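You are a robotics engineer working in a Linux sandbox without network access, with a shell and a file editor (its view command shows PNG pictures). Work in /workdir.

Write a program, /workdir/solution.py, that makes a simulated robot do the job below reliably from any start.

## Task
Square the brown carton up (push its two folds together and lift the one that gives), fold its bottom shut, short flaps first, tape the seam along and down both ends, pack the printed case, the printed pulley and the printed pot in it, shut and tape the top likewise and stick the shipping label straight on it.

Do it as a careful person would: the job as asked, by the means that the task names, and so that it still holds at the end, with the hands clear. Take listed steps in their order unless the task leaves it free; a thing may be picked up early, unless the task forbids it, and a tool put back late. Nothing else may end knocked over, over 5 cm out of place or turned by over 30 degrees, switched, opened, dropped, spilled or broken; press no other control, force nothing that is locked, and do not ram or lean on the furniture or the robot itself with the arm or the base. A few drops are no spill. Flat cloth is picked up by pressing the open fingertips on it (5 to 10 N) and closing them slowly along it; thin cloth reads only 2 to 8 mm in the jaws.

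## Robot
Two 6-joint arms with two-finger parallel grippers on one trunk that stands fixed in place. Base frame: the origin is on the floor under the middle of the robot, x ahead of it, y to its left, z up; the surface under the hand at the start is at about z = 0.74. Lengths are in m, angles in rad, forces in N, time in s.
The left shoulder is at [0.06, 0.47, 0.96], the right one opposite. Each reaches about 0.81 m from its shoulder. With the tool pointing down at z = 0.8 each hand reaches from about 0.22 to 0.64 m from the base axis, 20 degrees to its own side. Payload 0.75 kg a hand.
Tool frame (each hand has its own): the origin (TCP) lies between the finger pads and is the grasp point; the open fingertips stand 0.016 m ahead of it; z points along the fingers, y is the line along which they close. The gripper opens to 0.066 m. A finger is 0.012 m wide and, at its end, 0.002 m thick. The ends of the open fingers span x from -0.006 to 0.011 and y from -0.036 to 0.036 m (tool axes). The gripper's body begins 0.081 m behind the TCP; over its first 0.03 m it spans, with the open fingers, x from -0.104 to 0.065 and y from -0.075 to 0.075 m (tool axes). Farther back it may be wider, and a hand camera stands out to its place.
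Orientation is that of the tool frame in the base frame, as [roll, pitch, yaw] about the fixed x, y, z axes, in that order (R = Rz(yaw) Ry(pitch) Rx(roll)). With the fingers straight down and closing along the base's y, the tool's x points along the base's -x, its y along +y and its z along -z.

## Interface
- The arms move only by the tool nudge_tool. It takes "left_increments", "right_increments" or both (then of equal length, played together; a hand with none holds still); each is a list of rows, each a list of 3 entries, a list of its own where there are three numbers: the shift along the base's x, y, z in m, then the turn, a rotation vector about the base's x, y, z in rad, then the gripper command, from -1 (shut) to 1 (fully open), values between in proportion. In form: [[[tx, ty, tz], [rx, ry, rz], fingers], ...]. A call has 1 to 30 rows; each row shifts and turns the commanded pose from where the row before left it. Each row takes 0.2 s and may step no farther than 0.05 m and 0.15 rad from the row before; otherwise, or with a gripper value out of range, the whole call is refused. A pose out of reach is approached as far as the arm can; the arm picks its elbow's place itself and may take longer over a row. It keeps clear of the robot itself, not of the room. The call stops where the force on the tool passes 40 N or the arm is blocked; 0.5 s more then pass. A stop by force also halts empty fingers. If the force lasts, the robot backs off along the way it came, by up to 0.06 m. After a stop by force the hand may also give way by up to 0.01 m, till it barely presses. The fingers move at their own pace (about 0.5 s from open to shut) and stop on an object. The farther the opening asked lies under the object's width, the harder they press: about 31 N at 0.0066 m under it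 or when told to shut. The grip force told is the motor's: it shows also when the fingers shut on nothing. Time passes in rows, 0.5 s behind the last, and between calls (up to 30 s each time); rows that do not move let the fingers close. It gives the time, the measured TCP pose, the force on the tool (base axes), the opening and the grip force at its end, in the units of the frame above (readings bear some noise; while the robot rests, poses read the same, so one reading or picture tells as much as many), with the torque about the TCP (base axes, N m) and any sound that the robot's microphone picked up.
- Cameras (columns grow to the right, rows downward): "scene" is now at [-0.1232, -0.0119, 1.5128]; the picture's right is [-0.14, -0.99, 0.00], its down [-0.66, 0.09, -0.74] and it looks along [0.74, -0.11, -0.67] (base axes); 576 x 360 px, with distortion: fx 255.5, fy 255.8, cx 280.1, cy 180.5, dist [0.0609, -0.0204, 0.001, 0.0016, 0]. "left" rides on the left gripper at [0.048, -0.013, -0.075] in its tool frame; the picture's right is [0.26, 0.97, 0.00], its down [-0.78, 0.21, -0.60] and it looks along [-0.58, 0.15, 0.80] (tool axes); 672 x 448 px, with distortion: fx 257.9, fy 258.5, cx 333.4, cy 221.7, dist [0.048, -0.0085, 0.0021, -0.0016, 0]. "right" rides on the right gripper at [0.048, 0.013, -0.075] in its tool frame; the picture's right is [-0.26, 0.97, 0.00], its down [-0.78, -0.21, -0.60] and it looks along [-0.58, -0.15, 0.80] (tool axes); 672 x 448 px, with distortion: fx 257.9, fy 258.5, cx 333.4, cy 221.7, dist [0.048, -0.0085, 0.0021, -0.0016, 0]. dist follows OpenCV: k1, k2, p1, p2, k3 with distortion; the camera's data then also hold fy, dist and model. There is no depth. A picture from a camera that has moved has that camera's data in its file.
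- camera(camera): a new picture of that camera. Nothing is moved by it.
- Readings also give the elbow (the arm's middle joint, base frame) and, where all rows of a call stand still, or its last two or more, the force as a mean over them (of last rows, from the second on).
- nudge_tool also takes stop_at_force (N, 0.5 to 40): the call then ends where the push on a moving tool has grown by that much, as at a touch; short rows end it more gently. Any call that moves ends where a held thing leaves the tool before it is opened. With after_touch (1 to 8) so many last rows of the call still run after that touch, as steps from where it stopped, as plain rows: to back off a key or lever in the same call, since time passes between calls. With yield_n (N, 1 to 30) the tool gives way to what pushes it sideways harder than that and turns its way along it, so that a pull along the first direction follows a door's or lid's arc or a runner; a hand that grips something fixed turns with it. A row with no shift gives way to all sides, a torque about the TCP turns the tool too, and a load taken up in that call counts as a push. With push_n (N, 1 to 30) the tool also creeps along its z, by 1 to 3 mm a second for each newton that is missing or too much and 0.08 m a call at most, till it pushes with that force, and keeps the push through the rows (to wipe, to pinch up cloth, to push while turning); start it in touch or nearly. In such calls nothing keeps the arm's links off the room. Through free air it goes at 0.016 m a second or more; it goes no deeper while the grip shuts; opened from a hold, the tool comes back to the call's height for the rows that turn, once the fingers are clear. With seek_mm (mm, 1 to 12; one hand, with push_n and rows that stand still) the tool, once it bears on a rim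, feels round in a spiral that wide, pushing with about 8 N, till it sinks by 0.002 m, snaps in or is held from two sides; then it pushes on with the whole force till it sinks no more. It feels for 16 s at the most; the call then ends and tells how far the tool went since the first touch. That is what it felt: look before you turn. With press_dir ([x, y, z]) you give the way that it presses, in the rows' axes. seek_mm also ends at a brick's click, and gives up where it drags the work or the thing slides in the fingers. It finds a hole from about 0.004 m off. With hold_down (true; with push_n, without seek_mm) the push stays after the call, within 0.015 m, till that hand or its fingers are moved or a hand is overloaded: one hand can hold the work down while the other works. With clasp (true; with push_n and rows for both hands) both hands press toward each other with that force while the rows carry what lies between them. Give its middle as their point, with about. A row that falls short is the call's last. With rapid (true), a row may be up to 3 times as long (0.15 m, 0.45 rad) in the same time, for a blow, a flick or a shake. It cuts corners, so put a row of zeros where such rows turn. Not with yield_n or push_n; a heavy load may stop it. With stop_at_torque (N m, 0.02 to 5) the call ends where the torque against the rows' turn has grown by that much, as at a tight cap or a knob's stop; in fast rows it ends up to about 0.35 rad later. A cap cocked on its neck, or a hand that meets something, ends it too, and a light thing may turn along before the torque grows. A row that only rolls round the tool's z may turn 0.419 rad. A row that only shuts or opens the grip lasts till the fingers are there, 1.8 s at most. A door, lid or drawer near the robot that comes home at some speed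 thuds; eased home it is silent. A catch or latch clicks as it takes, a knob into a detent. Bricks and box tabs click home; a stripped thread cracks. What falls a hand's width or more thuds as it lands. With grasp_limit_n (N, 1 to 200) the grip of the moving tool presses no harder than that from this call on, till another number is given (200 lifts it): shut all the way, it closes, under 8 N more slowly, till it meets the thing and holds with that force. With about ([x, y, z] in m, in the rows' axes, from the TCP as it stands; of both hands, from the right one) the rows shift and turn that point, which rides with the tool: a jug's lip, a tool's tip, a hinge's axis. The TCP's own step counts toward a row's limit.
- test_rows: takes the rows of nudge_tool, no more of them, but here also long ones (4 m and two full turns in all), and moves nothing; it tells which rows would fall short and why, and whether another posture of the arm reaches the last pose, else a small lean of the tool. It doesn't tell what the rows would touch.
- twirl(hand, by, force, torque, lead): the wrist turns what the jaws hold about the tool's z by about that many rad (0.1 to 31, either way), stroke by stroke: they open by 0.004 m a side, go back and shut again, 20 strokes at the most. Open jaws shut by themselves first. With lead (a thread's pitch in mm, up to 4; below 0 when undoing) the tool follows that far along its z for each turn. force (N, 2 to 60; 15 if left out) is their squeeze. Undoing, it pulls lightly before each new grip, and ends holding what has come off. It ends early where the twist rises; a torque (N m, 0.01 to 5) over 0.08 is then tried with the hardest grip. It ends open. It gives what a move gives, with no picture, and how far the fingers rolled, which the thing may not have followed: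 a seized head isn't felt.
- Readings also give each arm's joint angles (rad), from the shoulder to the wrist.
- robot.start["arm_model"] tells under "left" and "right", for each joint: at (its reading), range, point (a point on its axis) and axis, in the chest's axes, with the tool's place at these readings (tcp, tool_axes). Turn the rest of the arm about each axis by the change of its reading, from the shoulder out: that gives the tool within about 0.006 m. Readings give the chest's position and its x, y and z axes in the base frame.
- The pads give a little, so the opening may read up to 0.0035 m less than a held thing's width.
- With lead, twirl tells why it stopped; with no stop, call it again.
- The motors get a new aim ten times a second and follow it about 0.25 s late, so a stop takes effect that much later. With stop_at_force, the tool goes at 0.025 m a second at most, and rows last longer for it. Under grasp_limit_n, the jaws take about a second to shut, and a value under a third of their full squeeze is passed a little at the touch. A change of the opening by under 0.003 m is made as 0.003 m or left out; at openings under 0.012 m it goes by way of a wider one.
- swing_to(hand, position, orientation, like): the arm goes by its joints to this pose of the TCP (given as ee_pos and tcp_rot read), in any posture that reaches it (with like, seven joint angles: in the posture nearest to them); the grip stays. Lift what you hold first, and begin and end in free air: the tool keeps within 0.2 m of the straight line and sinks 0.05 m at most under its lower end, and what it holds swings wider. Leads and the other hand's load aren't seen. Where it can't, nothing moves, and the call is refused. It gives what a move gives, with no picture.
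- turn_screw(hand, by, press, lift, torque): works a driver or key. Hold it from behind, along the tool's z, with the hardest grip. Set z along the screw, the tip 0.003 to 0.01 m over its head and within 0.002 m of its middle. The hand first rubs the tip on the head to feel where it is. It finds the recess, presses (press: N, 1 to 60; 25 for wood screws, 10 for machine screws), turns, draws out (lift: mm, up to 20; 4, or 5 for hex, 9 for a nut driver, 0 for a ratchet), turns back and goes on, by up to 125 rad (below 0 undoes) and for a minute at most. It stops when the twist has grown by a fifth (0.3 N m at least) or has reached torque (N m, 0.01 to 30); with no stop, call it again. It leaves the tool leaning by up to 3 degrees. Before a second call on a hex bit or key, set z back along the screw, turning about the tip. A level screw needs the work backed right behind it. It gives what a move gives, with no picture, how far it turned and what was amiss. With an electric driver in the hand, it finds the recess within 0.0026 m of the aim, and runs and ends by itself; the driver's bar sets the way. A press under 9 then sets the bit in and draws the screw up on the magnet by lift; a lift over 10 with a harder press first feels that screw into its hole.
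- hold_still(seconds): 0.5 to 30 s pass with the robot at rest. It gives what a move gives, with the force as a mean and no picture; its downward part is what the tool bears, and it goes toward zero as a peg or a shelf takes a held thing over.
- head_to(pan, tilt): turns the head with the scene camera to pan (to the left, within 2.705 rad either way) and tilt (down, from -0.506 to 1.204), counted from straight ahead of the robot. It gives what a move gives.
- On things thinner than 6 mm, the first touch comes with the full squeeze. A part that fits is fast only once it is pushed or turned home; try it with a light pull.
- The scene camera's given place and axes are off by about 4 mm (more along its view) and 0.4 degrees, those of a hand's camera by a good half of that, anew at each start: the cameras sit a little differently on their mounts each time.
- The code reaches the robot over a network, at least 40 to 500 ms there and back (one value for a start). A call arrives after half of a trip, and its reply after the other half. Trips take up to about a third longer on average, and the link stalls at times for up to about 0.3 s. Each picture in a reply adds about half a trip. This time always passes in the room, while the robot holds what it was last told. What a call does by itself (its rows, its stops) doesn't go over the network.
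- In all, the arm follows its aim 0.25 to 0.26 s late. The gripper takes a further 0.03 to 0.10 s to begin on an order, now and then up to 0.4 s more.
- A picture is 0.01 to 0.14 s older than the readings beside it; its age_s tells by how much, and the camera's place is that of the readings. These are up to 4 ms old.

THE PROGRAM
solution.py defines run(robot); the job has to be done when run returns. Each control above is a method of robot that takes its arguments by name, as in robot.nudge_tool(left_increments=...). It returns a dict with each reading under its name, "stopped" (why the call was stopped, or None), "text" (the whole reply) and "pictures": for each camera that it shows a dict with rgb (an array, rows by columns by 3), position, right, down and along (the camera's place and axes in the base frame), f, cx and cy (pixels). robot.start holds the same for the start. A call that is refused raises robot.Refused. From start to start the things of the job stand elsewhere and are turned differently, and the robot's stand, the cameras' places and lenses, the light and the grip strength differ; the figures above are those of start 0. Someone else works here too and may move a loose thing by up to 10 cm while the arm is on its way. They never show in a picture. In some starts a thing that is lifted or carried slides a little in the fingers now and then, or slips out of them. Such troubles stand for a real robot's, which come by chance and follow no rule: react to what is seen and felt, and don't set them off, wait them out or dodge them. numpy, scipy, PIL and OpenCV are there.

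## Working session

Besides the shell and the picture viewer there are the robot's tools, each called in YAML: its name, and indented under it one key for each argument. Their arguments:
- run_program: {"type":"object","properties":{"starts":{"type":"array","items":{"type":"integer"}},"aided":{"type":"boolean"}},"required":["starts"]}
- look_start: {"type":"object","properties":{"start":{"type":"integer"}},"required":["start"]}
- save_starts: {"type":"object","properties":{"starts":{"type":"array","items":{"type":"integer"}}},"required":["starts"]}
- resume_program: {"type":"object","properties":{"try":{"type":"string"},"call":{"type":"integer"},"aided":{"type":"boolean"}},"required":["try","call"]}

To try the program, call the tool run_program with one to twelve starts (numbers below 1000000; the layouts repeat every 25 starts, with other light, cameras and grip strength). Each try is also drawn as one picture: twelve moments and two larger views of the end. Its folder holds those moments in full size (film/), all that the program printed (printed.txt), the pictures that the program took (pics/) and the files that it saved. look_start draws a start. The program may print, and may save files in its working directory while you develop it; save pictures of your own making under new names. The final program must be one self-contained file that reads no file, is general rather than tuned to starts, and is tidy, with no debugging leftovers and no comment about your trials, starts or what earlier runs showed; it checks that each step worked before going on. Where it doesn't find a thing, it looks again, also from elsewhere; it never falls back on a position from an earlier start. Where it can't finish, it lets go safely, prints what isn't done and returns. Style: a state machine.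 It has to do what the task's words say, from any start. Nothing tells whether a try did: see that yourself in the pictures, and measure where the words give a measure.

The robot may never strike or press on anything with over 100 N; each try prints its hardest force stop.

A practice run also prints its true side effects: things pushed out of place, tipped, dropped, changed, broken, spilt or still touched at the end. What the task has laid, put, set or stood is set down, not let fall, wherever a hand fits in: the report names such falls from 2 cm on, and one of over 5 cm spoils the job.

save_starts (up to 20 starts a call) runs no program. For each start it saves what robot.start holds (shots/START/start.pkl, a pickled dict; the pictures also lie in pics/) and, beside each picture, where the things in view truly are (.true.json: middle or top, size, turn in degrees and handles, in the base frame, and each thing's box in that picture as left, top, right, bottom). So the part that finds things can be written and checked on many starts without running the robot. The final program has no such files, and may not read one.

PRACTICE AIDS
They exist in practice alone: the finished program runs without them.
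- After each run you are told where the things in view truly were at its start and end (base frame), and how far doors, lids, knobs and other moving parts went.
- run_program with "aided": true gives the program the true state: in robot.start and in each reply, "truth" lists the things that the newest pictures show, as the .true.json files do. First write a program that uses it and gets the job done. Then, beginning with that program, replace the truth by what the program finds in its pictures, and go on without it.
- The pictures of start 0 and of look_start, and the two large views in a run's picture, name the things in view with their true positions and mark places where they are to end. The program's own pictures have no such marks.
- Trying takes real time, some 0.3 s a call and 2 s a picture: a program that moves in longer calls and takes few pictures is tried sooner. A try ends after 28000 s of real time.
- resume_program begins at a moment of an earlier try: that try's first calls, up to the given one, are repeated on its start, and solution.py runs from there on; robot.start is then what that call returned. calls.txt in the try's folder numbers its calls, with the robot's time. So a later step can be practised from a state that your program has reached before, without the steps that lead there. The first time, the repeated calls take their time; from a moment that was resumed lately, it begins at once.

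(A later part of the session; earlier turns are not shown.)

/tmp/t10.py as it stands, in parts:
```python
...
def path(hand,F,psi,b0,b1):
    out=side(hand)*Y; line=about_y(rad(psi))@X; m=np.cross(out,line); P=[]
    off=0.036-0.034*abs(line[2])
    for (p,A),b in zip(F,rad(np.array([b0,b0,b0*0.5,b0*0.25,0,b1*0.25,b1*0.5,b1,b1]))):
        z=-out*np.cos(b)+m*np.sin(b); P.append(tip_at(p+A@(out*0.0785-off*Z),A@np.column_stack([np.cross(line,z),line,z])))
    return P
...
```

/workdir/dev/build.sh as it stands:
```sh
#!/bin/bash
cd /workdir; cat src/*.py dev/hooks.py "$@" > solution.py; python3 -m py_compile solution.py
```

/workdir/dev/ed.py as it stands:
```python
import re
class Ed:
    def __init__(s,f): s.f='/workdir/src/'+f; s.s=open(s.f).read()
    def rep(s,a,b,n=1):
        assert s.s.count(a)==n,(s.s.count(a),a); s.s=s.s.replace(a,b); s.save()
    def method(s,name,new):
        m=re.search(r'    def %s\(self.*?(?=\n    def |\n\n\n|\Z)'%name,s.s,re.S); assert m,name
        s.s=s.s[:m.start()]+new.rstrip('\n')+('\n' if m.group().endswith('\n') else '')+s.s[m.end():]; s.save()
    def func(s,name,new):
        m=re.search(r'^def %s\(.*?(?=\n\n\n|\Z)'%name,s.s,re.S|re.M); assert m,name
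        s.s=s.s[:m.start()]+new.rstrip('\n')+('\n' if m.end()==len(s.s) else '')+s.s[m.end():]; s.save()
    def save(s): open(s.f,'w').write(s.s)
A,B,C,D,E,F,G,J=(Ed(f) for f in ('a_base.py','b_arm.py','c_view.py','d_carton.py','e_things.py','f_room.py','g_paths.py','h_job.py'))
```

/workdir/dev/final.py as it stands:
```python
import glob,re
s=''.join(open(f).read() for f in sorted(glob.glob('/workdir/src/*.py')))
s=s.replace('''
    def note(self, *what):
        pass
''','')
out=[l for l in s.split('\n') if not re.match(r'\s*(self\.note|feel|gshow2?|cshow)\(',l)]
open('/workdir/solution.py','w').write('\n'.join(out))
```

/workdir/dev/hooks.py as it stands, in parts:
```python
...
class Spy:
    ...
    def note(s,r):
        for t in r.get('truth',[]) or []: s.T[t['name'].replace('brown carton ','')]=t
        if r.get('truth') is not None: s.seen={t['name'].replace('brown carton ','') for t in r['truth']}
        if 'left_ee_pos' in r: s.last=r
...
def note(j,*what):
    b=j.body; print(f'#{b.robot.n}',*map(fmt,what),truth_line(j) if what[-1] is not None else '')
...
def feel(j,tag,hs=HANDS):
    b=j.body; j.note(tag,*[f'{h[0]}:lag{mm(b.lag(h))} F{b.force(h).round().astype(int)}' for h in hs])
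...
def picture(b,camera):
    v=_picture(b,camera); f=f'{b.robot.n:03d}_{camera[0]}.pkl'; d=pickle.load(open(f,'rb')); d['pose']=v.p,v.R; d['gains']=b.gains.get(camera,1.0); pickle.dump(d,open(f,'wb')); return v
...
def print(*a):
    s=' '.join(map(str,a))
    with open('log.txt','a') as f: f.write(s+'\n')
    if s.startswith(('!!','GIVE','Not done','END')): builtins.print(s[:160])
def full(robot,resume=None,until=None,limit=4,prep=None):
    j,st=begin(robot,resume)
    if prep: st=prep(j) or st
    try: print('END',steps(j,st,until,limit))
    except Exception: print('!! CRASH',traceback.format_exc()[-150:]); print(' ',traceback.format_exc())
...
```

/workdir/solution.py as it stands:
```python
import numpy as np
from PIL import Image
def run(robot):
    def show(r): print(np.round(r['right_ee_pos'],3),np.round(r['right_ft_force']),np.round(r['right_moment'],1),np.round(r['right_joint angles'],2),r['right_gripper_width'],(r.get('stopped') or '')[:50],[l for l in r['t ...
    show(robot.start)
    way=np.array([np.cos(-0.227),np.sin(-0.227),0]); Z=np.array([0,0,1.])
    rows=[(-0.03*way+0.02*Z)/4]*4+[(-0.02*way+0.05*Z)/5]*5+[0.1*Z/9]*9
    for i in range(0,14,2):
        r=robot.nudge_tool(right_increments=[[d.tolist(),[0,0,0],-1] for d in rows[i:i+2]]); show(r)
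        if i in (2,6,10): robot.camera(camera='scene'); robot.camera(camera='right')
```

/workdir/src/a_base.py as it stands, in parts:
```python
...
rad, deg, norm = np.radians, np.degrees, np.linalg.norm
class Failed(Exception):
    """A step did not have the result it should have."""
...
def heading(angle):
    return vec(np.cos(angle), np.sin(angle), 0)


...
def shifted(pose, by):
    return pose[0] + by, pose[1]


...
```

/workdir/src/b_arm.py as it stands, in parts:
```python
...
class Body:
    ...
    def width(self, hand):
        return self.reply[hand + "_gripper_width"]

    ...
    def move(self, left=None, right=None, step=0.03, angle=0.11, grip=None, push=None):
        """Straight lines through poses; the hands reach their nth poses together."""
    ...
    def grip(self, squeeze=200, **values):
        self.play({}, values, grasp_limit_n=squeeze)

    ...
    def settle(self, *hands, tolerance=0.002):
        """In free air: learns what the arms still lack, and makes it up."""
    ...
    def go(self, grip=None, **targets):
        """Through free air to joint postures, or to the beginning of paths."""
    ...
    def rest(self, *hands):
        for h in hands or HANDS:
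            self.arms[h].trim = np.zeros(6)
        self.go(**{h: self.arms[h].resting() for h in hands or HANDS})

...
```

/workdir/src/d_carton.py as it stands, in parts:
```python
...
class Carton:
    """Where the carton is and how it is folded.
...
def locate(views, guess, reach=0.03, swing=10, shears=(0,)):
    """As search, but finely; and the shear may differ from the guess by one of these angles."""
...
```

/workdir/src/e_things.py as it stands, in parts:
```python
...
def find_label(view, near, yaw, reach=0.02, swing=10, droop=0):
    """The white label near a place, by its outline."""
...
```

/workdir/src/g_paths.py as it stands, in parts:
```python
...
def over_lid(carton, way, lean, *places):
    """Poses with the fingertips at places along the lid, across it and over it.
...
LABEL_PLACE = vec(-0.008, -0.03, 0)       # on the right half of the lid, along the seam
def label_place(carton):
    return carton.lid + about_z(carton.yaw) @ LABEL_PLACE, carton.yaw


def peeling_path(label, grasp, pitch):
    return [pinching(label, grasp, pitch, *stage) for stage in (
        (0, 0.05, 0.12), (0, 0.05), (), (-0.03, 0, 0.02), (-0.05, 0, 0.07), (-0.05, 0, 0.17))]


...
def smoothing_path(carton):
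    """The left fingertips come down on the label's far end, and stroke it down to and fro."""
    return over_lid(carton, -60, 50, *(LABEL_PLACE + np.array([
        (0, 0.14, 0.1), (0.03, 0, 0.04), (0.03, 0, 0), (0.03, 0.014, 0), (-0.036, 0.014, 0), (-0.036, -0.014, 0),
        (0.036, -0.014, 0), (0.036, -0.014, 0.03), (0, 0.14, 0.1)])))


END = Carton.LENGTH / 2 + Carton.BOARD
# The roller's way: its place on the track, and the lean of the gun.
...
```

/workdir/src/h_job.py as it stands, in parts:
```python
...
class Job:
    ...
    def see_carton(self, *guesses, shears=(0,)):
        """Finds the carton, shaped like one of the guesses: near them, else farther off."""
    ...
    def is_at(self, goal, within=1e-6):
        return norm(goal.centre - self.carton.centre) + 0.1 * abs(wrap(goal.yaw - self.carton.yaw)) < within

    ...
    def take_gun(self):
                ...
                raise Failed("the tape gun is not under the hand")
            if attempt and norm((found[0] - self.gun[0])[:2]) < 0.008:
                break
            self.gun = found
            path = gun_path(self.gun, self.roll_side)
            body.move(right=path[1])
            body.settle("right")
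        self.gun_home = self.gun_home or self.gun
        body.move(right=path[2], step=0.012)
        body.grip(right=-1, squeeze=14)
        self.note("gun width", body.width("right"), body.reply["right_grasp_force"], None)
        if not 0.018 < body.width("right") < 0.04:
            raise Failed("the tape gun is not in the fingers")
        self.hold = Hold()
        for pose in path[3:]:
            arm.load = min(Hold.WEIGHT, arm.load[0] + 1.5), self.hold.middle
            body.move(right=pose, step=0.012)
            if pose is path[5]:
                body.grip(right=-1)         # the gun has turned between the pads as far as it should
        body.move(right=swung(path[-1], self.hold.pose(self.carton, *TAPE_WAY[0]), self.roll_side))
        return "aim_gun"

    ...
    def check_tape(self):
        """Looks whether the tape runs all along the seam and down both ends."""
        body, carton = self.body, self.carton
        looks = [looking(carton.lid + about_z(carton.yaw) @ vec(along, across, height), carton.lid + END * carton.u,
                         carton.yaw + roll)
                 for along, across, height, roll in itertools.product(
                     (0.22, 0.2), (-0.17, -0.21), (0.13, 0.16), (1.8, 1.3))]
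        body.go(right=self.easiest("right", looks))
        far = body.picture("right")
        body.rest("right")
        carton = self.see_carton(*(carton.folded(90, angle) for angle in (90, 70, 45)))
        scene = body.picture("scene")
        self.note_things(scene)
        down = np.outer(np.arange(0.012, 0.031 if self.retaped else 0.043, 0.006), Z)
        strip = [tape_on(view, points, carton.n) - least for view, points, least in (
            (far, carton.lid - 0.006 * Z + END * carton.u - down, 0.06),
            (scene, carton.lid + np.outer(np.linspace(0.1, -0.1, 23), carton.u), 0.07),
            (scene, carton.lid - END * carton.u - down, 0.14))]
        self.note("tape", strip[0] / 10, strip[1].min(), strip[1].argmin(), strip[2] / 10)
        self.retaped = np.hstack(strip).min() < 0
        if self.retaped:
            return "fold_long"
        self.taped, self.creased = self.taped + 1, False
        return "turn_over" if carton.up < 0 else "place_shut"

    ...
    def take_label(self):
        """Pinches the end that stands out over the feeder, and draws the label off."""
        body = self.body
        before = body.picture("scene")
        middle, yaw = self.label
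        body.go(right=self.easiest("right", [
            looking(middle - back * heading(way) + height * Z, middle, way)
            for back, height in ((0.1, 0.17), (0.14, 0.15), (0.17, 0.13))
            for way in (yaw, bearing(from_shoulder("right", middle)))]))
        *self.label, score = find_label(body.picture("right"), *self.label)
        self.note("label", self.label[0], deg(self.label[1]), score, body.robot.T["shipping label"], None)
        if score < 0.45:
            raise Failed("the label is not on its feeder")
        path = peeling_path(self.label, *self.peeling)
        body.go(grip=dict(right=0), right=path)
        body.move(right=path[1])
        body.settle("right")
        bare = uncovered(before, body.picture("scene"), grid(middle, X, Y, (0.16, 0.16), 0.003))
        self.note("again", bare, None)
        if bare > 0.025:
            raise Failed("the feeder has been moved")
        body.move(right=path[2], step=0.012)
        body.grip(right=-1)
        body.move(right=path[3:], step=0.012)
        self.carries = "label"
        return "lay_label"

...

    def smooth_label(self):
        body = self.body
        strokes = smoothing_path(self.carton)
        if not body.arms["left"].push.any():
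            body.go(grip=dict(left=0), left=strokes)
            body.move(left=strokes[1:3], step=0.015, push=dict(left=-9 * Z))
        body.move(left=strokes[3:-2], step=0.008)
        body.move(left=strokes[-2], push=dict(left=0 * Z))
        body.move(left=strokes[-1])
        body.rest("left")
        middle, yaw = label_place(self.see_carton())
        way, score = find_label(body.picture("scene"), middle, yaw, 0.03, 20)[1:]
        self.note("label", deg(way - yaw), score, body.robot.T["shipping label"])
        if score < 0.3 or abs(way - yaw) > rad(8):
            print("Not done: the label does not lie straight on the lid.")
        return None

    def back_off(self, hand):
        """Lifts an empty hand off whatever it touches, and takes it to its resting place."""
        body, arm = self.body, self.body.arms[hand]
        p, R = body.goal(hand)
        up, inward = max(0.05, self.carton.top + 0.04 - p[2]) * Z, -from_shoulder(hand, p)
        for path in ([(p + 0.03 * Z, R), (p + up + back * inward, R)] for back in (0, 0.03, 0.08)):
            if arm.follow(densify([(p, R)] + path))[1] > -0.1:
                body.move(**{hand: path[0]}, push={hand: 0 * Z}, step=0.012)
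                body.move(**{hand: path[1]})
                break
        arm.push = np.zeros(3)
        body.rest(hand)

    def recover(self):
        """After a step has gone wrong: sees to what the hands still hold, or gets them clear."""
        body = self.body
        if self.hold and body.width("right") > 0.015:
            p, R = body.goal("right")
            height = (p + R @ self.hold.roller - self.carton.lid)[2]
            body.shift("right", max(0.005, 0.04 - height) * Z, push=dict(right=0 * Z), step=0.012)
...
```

```bash
cd /workdir; python3 - <<'E'
exec(open('/workdir/dev/ed.py').read())
J.rep('''        *self.label, score = find_label(body.picture("right"), *self.label)
        self.note("label", self.label[0], deg(self.label[1]), score, body.robot.T["shipping label"], None)
        if score < 0.45:
            raise Failed("the label is not on its feeder")
''','''        *seen, score = find_label(body.picture("right"), *self.label)
        self.note("label", seen[0], deg(seen[1]), score, body.robot.T["shipping label"], None)
        if score < 0.45:
            raise Failed("the label is not on its feeder")
        self.label = seen
''',1)
J.rep('''        body.move(right=path[2], step=0.012)
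        body.grip(right=-1)
        body.move(right=path[3:], step=0.012)
        self.carries = "label"
        return "lay_label"
''','''        for ahead in (0, -0.007, -0.014):
            body.move(right=shifted(path[2], ahead * heading(seen[1])), step=0.012)
            body.grip(right=-1)
            self.note("pinch", body.width("right"), None)
            if body.width("right") < 0.0015:
                break
            body.grip(right=-0.6)       # the feeder's lip is in the fingers, too
        else:
            raise Failed("the label cannot be pinched by itself")
        self.carries = "label"
        body.move(right=path[3:], step=0.012)
        return "lay_label"
''',1)
G.rep("(0, 0.05, 0.12), (0, 0.05), (), (-0.03","(0, 0.05, 0.12), (0, 0.05), (-0.003,), (-0.03",1)
J.rep('''        down = np.outer(np.arange(0.012, 0.031 if self.retaped else 0.043, 0.006), Z)
''','''        close = locate([far], carton, 0.02, 5)[0]       # as the hand's camera sees it
        down = np.outer(np.arange(0.018, 0.031 if self.retaped else 0.043, 0.006), Z)
''',1)
J.rep("(far, carton.lid - 0.006 * Z + END * carton.u - down, 0.06)","(far, close.lid + END * close.u - down, 0.06)",1)
E
cat > /tmp/x.py <<'E'
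def run(robot):
    def prep(j):
        global peeling_path
        old=peeling_path
        def deeper(label,grasp,pitch):
            p=old(label,grasp,pitch); p[2]=shifted(p[2],0.016*heading(label[1])); return p
        peeling_path=deeper
    full(robot,('148_start200',N),None,3,prep)
E
grep "^==" runs/148_start200/log.txt | tail -5
```

```text
== #523 t=804 place_shut
== #523 t=804 take_label
== #535 t=830 lay_label
== #559 t=867 smooth_label
== #565 t=880 None
```

```bash
cd /workdir; sed -i 's/,N)/,523)/; s/0.016\*/0.021*/' /tmp/x.py; dev/build.sh /tmp/x.py
```

```text
(no output)
```

resume_program:
  try: "runs/148_start200"
  call: 523
  aided: true

```text
start 200: the program ran to its end; ended at 927 s after 73 calls; force stops 0; side effects: none; picture: runs/150_start200/film.png
truly, at the start (base frame, m): brown carton middle [0.429, -0.052, 0.742], turned -85.0 degrees; printed case middle [0.451, 0.306, 0.763], turned -117.0 degrees; brown carton inside top [0.385, -0.055, 0.818], turned -85.0 degrees; printed pulley middle [0.53, 0.253, 0.764], turned -123.0 degrees; printed pot middle [0.609, 0.201, 0.769], turned -123.0 degrees; shipping label middle [0.61, -0.303, 0.815], turned -103.0 degrees; brown carton front bottom flap middle [0.341, -0.059, 0.742], turned to 0.0 degrees (shut 90.0, open 0.0); brown carton left bottom flap middle [0.342, -0.023, 0.748], turned to 0.0 degrees (shut 90.0, open 0.0); brown carton back bottom flap middle [0.353, -0.208, 0.751], turned to 0.0 degrees (shut 90.0, open 0.0); brown carton left wall middle [0.426, -0.017, 0.748], turned to 2.0 degrees (shut 90.0, open 0.0); brown carton back wall middle [0.441, -0.201, 0.751], turned to 178.0 degrees (shut 90.0, open 0.0); brown carton left top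 flap middle [0.511, -0.01, 0.748], turned to 0.0 degrees (shut 90.0, open 0.0); brown carton front top flap middle [0.518, -0.044, 0.742], turned to 0.0 degrees (shut 90.0, open 0.0); brown carton back top flap middle [0.53, -0.194, 0.751], turned to 0.0 degrees (shut 90.0, open 0.0); parts board middle [0.53, 0.253, 0.744], turned -123.0 degrees; label feeder middle [0.636, -0.309, 0.777], turned -103.0 degrees
truly, at the end (base frame, m): brown carton middle [0.354, -0.119, 0.792], turned 147.0 degrees; printed case middle [0.414, -0.028, 0.757], turned -116.0 degrees; brown carton inside top [0.396, -0.054, 0.748], turned 147.0 degrees; printed pulley middle [0.355, -0.071, 0.761], turned 138.0 degrees; printed pot middle [0.398, -0.097, 0.766], turned 130.0 degrees; shipping label middle [0.356, -0.065, 0.845], turned -122.0 degrees; red tape gun middle [0.493, -0.505, 0.769], turned -1.0 degrees
truly, parts that move: brown carton front bottom flap turns from 90 (shut) to 0 (open) degrees: 0 at the start, -3.2 to 90.4 on the way, 90 at the end; brown carton left bottom flap turns from 90 (shut) to 0 (open) degrees: 0 at the start, 0 to 172 on the way, 89.7 at the end; brown carton back bottom flap turns from 90 (shut) to 0 (open) degrees: 0 at the start, -8 to 90.4 on the way, 90 at the end; brown carton left wall turns from 90 (shut) to 0 (open) degrees: 2 at the start, 2 to 135 on the way, 87.4 at the end; brown carton back wall turns from 90 (shut) to 0 (open) degrees: 178 at the start, 45 to 178 on the way, 92.6 at the end; brown carton left top flap turns from 90 (shut) to 0 (open) degrees: 0 at the start, 0 to 172 on the way, 90.5 at the end; brown carton front top flap turns from 90 (shut) to 0 (open) degrees: 0 at the start, -0.6 to 90.4 on the way,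 90.3 at the end; brown carton back top flap turns from 90 (shut) to 0 (open) degrees: 0 at the start, -0.7 to 90.4 on the way, 90.2 at the end
!! FAILED 541 take_label the label cannot be pinched by itself
END None
```

```bash
cd /workdir; cut -c1-150 runs/150_start200/log.txt
```

```text
#526 label [ 602 -305  815] -13 0.672 T[ 610 -303  815]y-103t0 None 
#532 again 0 None 
#534 pinch 0.0059 None 
#537 pinch 0.005 None 
#540 pinch 0.004 None 
!! FAILED 541 take_label the label cannot be pinched by itself
== #541 t=831 recover
== #550 t=846 take_stock
#551 feeder [ 611 -318  815] 1.62 None 
#552 see C[432 -84]y-33s87 0.434 
#552 see C[432 -84]y-33s87 0.434 
== #552 t=846 place_shut
#552 goal C[432 -84]y-33s87 ((25, -1), 18) 
== #552 t=846 take_label
#555 label [ 605 -305  815] -13 0.614 T[ 614 -303  815]y-102t0 None 
#561 again 0 None 
#563 pinch 0.0059 None 
#566 pinch 0.005 None 
#569 pinch 0.0003 None 
== #570 t=878 lay_label
#571 see C[432 -84]y-33s87 0.438  T:[442 -84 792] y149 s87 u_z-0.00 v_z1.00 B90/?/90/? T90/91/90/90
#571 see C[432 -84]y-33s87 0.438  T:[442 -84 792] y149 s87 u_z-0.00 v_z1.00 B90/?/90/? T90/91/90/90
#575 hangs [13 -2 96] -1 0.362 T[418 -99 950]y-122t15 -32.9 None 
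#578 hangs [ -8   1 101] 1 0.43 T[405 -99 948]y-121t15 -32.9 None 
#581 check 0.806  T:[442 -84 792] y149 s87 u_z-0.00 v_z1.00 B90/?/90/90 T90/?/90/90
== #590 t=913 smooth_label
#595 see C[394 -56]y-35s87 0.455 
#595 see C[388 -56]y-35s87 0.483 
#596 label 1 0.628 T[356 -65 845]y-122t0 
== #596 t=926 None
END None
```

```bash
cd /workdir; python3 - <<'E'
import glob,re,math
for log in sorted(glob.glob('runs/1[2-5]*/log.txt')):
    L=open(log).read().split('\n'); 
    i=[k for k,l in enumerate(L) if l.startswith('==') and 'lay_label' in l]; j=[k for k,l in enumerate(L) if l.startswith('==') and 'smooth_label' in l]
    if not i or not j: continue
    def see(k):
        for l in L[k:]:
            m=re.match(r'#\d+ see C\[ *(-?\d+) +(-?\d+)\]y(-?\d+)',l)
            if m: return list(map(int,m.groups()))
    a,b=see(i[-1]),see(j[-1])
    if a and b: print(log.split('/')[1][4:].replace('start','')+':%d'%math.hypot(a[0]-b[0],a[1]-b[1]),end=' ')
E
python3 - <<'E'
from PIL import Image
import glob
S=Image.new('RGB',(1280,400))
fs=sorted(glob.glob('/workdir/runs/150_start200/film/*.png'))
print([f.split('/')[-1] for f in fs])
for i,f in enumerate(['/workdir/runs/150_start200/581_s.png','/workdir/runs/150_start200/596_s.png']): S.paste(Image.open(f).crop((208,140,368,240)).resize((640,400),Image.LANCZOS),(640*i,0))
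S.save('/tmp/a.png')
E
```

```text
20:5 21:4 23:3 19:2 25:12 27:2 28:3 29:1 31:1 33:41 34:4 35:1 36:6 37:3 38:1 39:5 41:48 42:29 57:3 44:4 45:1 46:3 47:1 48:44 55:23 68:45 115:4 126:4 49:8 50:5 52:3 200:48 205:1 214:11 200:47 ['00_0s.png', '01_38s.png', '02_113s.png', '03_163s.png', '04_260s.png', '05_357s.png', '06_559s.png', '07_776s.png', '08_846s.png', '09_865s.png', '10_893s.png', '11_927s.png']
```

View /tmp/a.png

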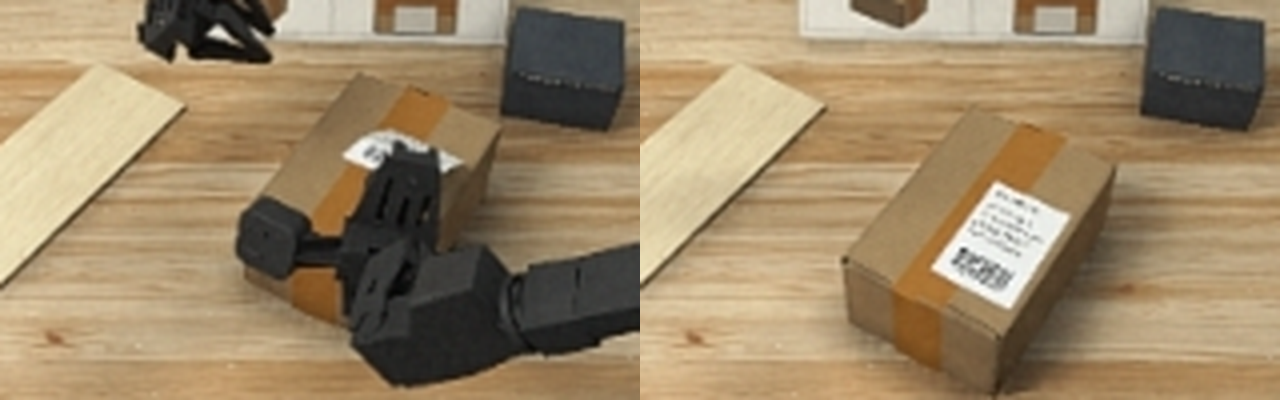

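```bash
cd /workdir; grep -n "def over_lid" -A8 src/g_paths.py; python3 - <<'E'
exec(open('/workdir/dev/ed.py').read())
J.method('smooth_label','''    def smooth_label(self):
        body, before = self.body, self.carton
        strokes = smoothing_path(self.carton)
        if not body.arms["left"].push.any():
            body.go(grip=dict(left=0), left=strokes)
            body.move(left=strokes[1:3], step=0.015, push=dict(left=-9 * Z))
        body.move(left=strokes[3:-2], step=0.008)
        body.move(left=strokes[-2], push=dict(left=0 * Z))
        body.move(left=strokes[-1])
        body.rest("left")
        self.see_carton()
        return "check_label" if self.is_at(before, 0.015) else "dab_label"

    def dab_label(self):
        """Where the carton has gone along with the strokes: presses the label down spot by spot."""
        body = self.body
        path = dabbing_path(self.carton)
        body.go(left=path)
        body.move(left=path[1])
        body.settle("left")
        for k in range(2, len(path) - 2, 3):
            body.move(left=path[k], step=0.012, push=dict(left=-9 * Z))
            feel(self, "dab", ["left"])
            body.move(left=path[k + 1:k + 3], step=0.02, push=dict(left=0 * Z))
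        body.rest("left")
        self.see_carton()
        return "check_label"

    def check_label(self):
        middle, yaw = label_place(self.carton)
        way, score = find_label(self.last_look, middle, yaw, 0.03, 20)[1:]
        self.note("label", deg(way - yaw), score, self.body.robot.T["shipping label"])
        if score < 0.3 or abs(way - yaw) > rad(8):
            print("Not done: the label does not lie straight on the lid.")
        return None
''')
G.rep('''END = Carton.LENGTH / 2''','''def dabbing_path(carton):
    """The left fingertips come down on the label and lift off again, in two rows of spots."""
    spots = [(along, across, height) for along, across, height in itertools.product(
        (0.034, 0.012, -0.012, -0.034), (0.012, -0.012), (0.025, 0, 0.025))]
    return over_lid(carton, -60, 50, *(LABEL_PLACE + np.array([(0, 0.14, 0.1), *spots, (0, 0.14, 0.1)])))


END = Carton.LENGTH / 2''',1)
G.rep('''    spots = [(along, across, height) for along, across, height in itertools.product(
        (0.034, 0.012, -0.012, -0.034), (0.012, -0.012), (0.025, 0, 0.025))]
''','''    spots = itertools.product((0.034, 0.012, -0.012, -0.034), (0.012, -0.012), (0.025, 0, 0.025))
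''',1)
E
cat > /tmp/x.py <<'E'
def run(robot): full(robot,('148_start200',523),None,3)
E
dev/build.sh /tmp/x.py
```

```text
102:def over_lid(carton, way, lean, *places):
103-    """Poses with the fingertips at places along the lid, across it and over it.
104-
105-    The tool leans toward a direction that is counted from the carton's length.
106-    """
107-    R = tilted(heading(carton.yaw + rad(way)), lean)
108-    return [tip_at(carton.lid + np.array(place) @ np.array([carton.u, carton.n, Z]), R) for place in places]
109-
110-
```

resume_program:
  try: "runs/148_start200"
  call: 523
  aided: true

```text
start 200: the program ran to its end; ended at 884 s after 39 calls; force stops 0; side effects: none; picture: runs/151_start200/film.png
truly, at the start (base frame, m): brown carton middle [0.429, -0.052, 0.742], turned -85.0 degrees; printed case middle [0.451, 0.306, 0.763], turned -117.0 degrees; brown carton inside top [0.385, -0.055, 0.818], turned -85.0 degrees; printed pulley middle [0.53, 0.253, 0.764], turned -123.0 degrees; printed pot middle [0.609, 0.201, 0.769], turned -123.0 degrees; shipping label middle [0.61, -0.303, 0.815], turned -103.0 degrees; brown carton front bottom flap middle [0.341, -0.059, 0.742], turned to 0.0 degrees (shut 90.0, open 0.0); brown carton left bottom flap middle [0.342, -0.023, 0.748], turned to 0.0 degrees (shut 90.0, open 0.0); brown carton back bottom flap middle [0.353, -0.208, 0.751], turned to 0.0 degrees (shut 90.0, open 0.0); brown carton left wall middle [0.426, -0.017, 0.748], turned to 2.0 degrees (shut 90.0, open 0.0); brown carton back wall middle [0.441, -0.201, 0.751], turned to 178.0 degrees (shut 90.0, open 0.0); brown carton left top flap middle [0.511, -0.01, 0.748], turned to 0.0 degrees (shut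 90.0, open 0.0); brown carton front top flap middle [0.518, -0.044, 0.742], turned to 0.0 degrees (shut 90.0, open 0.0); brown carton back top flap middle [0.53, -0.194, 0.751], turned to 0.0 degrees (shut 90.0, open 0.0); parts board middle [0.53, 0.253, 0.744], turned -123.0 degrees; label feeder middle [0.636, -0.309, 0.777], turned -103.0 degrees
truly, at the end (base frame, m): brown carton middle [0.404, -0.151, 0.792], turned 149.0 degrees; shipping label middle [0.41, -0.096, 0.845], turned -120.0 degrees; red tape gun middle [0.493, -0.505, 0.769], turned -1.0 degrees
truly, parts that move: brown carton front bottom flap turns from 90 (shut) to 0 (open) degrees: 0 at the start, 0 to 0 on the way, 0 at the end; brown carton left bottom flap turns from 90 (shut) to 0 (open) degrees: 0 at the start, 0 to 0 on the way, 0 at the end; brown carton back bottom flap turns from 90 (shut) to 0 (open) degrees: 0 at the start, 0 to 0 on the way, 0 at the end; brown carton left wall turns from 90 (shut) to 0 (open) degrees: 2 at the start, 2 to 87.4 on the way, 87.4 at the end; brown carton back wall turns from 90 (shut) to 0 (open) degrees: 178 at the start, 92.6 to 178 on the way, 92.6 at the end; brown carton left top flap turns from 90 (shut) to 0 (open) degrees: 0 at the start, 0 to 90.5 on the way, 90.5 at the end; brown carton front top flap turns from 90 (shut) to 0 (open) degrees: 0 at the start, 0 to 90.3 on the way, 90.3 at the end; brown carton back top flap turns from 90 (shut) to 0 (open) degrees: 0 at the start, 0 to 90.3 on the way, 90.2 at the end
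END None
```

```bash
cd /workdir; cut -c1-130 runs/151_start200/log.txt
```

```text
#526 label [ 602 -305  815] -13 0.683 T[ 610 -303  815]y-103t0 None 
#532 again 0 None 
#534 pinch 0 None 
== #535 t=833 lay_label
#536 see C[433 -84]y-32s88 0.43  T:[441 -83 792] y149 s87 u_z0.00 v_z1.00 T?/91/90/90
#536 see C[433 -84]y-33s88 0.431  T:[441 -83 792] y149 s87 u_z0.00 v_z1.00 T?/91/90/90
#541 hangs [ 18 -11  94] -1 0.356 T[ 419 -107  951]y-123t14 -32.7 None 
#544 hangs [-10   4 101] -1 0.395 T[400 -95 951]y-122t15 -32.7 None 
#546 hangs [ 3 -2 98] 1 0.385 T[ 410 -100  951]y-121t15 -32.7 None 
#549 check 0.832  T:[441 -83 792] y149 s87 u_z0.00 v_z1.00 T?/91/90/90
== #557 t=870 smooth_label
#562 see C[433 -84]y-32s88 0.47 
#562 see C[433 -84]y-32s88 0.47 
== #562 t=883 check_label
#562 label 0 0.614 T[410 -96 845]y-120t0 
== #562 t=883 None
END None
```

```bash
cd /workdir; cat > /tmp/x.py <<'E'
def run(robot):
    old=Job.smooth_label
    Job.smooth_label=lambda j:(old(j),'dab_label')[1]
    full(robot,('148_start200',523),None,3)
E
dev/build.sh /tmp/x.py
```

```text
(no output)
```

resume_program:
  try: "runs/148_start200"
  call: 523
  aided: true

```text
start 200: the program ran to its end; ended at 920 s after 61 calls; force stops 0; side effects: none; picture: runs/152_start200/film.png
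truly, at the start (base frame, m): brown carton middle [0.429, -0.052, 0.742], turned -85.0 degrees; printed case middle [0.451, 0.306, 0.763], turned -117.0 degrees; brown carton inside top [0.385, -0.055, 0.818], turned -85.0 degrees; printed pulley middle [0.53, 0.253, 0.764], turned -123.0 degrees; printed pot middle [0.609, 0.201, 0.769], turned -123.0 degrees; shipping label middle [0.61, -0.303, 0.815], turned -103.0 degrees; brown carton front bottom flap middle [0.341, -0.059, 0.742], turned to 0.0 degrees (shut 90.0, open 0.0); brown carton left bottom flap middle [0.342, -0.023, 0.748], turned to 0.0 degrees (shut 90.0, open 0.0); brown carton back bottom flap middle [0.353, -0.208, 0.751], turned to 0.0 degrees (shut 90.0, open 0.0); brown carton left wall middle [0.426, -0.017, 0.748], turned to 2.0 degrees (shut 90.0, open 0.0); brown carton back wall middle [0.441, -0.201, 0.751], turned to 178.0 degrees (shut 90.0, open 0.0); brown carton left top flap middle [0.511, -0.01, 0.748], turned to 0.0 degrees (shut 90.0, open 0.0); brown carton front top flap middle [0.518, -0.044, 0.742], turned to 0.0 degrees (shut 90.0, open 0.0); brown carton back top flap middle [0.53, -0.194, 0.751], turned to 0.0 degrees (shut 90.0, open 0.0); parts board middle [0.53, 0.253, 0.744], turned -123.0 degrees; label feeder middle [0.636, -0.309, 0.777], turned -103.0 degrees
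truly, at the end (base frame, m): brown carton middle [0.356, -0.123, 0.792], turned 148.0 degrees; shipping label middle [0.356, -0.065, 0.845], turned -122.0 degrees; red tape gun middle [0.493, -0.505, 0.769], turned -1.0 degrees
truly, parts that move: brown carton front bottom flap turns from 90 (shut) to 0 (open) degrees: 0 at the start, 0 to 0 on the way, 0 at the end; brown carton left bottom flap turns from 90 (shut) to 0 (open) degrees: 0 at the start, 0 to 0 on the way, 0 at the end; brown carton back bottom flap turns from 90 (shut) to 0 (open) degrees: 0 at the start, 0 to 0 on the way, 0 at the end; brown carton left wall turns from 90 (shut) to 0 (open) degrees: 2 at the start, 2 to 87.4 on the way, 87.4 at the end; brown carton back wall turns from 90 (shut) to 0 (open) degrees: 178 at the start, 92.6 to 178 on the way, 92.6 at the end; brown carton left top flap turns from 90 (shut) to 0 (open) degrees: 0 at the start, 0 to 90.5 on the way, 90.5 at the end; brown carton front top flap turns from 90 (shut) to 0 (open) degrees: 0 at the start, 0 to 90.3 on the way, 90.3 at the end; brown carton back top flap turns from 90 (shut) to 0 (open) degrees: 0 at the start, 0 to 90.3 on the way, 90.1 at the end
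END None
```

```bash
cd /workdir; tail -17 runs/152_start200/log.txt | cut -c1-90; python3 dev/final.py
```

```text
#561 see C[395 -52]y-30s88 0.436 
#561 see C[388 -57]y-33s88 0.482 
== #561 t=883 dab_label
#567 dab l:lag[0 3 0] F[ 1  0 13]  T:[394 -56 792] y148 s87 u_z0.00 v_z1.00 T?/91/90/90
#569 dab l:lag[-5 -1  1] F[ 2 -1 12]  T:[394 -56 792] y148 s87 u_z0.00 v_z1.00 T?/91/90/90
#571 dab l:lag[-1  1  0] F[ 2 -2 12]  T:[394 -56 792] y148 s87 u_z0.00 v_z1.00 T?/91/90/90
#573 dab l:lag[-5 -1  0] F[ 0 -1 14]  T:[394 -56 792] y148 s87 u_z0.00 v_z1.00 T?/91/90/90
#575 dab l:lag[-2 -1  0] F[ 3 -3 14]  T:[394 -56 792] y148 s87 u_z0.00 v_z1.00 T?/91/90/90
#577 dab l:lag[-6 -1  1] F[ 1 -1 14]  T:[394 -56 792] y148 s87 u_z0.00 v_z1.00 T?/91/90/90
#579 dab l:lag[-2  0  1] F[ 2 -2 13]  T:[394 -56 792] y148 s87 u_z0.00 v_z1.00 T?/91/90/90
#581 dab l:lag[-2 -1  1] F[ 0  1 16]  T:[394 -56 792] y148 s87 u_z0.00 v_z1.00 T?/91/90/90
#584 see C[388 -57]y-34s88 0.487 
#584 see C[388 -57]y-34s88 0.487 
== #584 t=919 check_label
#584 label 0 0.631 T[356 -65 845]y-122t0 
== #584 t=919 None
END None
```

```bash
cd /workdir; cp solution.py dev/final_v2.py; grep -c "self.note\|feel(" solution.py; awk 'length>120' solution.py | wc -l; tail -15 solution.py
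```

```text
3
0
        print("Not done: " + ", ".join(left) + ".")


def run(robot):
    """Each state is a method of the job, and gives the name of the next one."""
    job, state, visits = Job(robot), "survey", collections.Counter()
    while state:
        visits[state] += 1
        if visits[state] > 16:
            return job.give_up()
        try:
            state = getattr(job, state)()
        except Exception as trouble:
            print("%s: %s" % (state, trouble))
            state = "recover" if job.carton else "survey"
```

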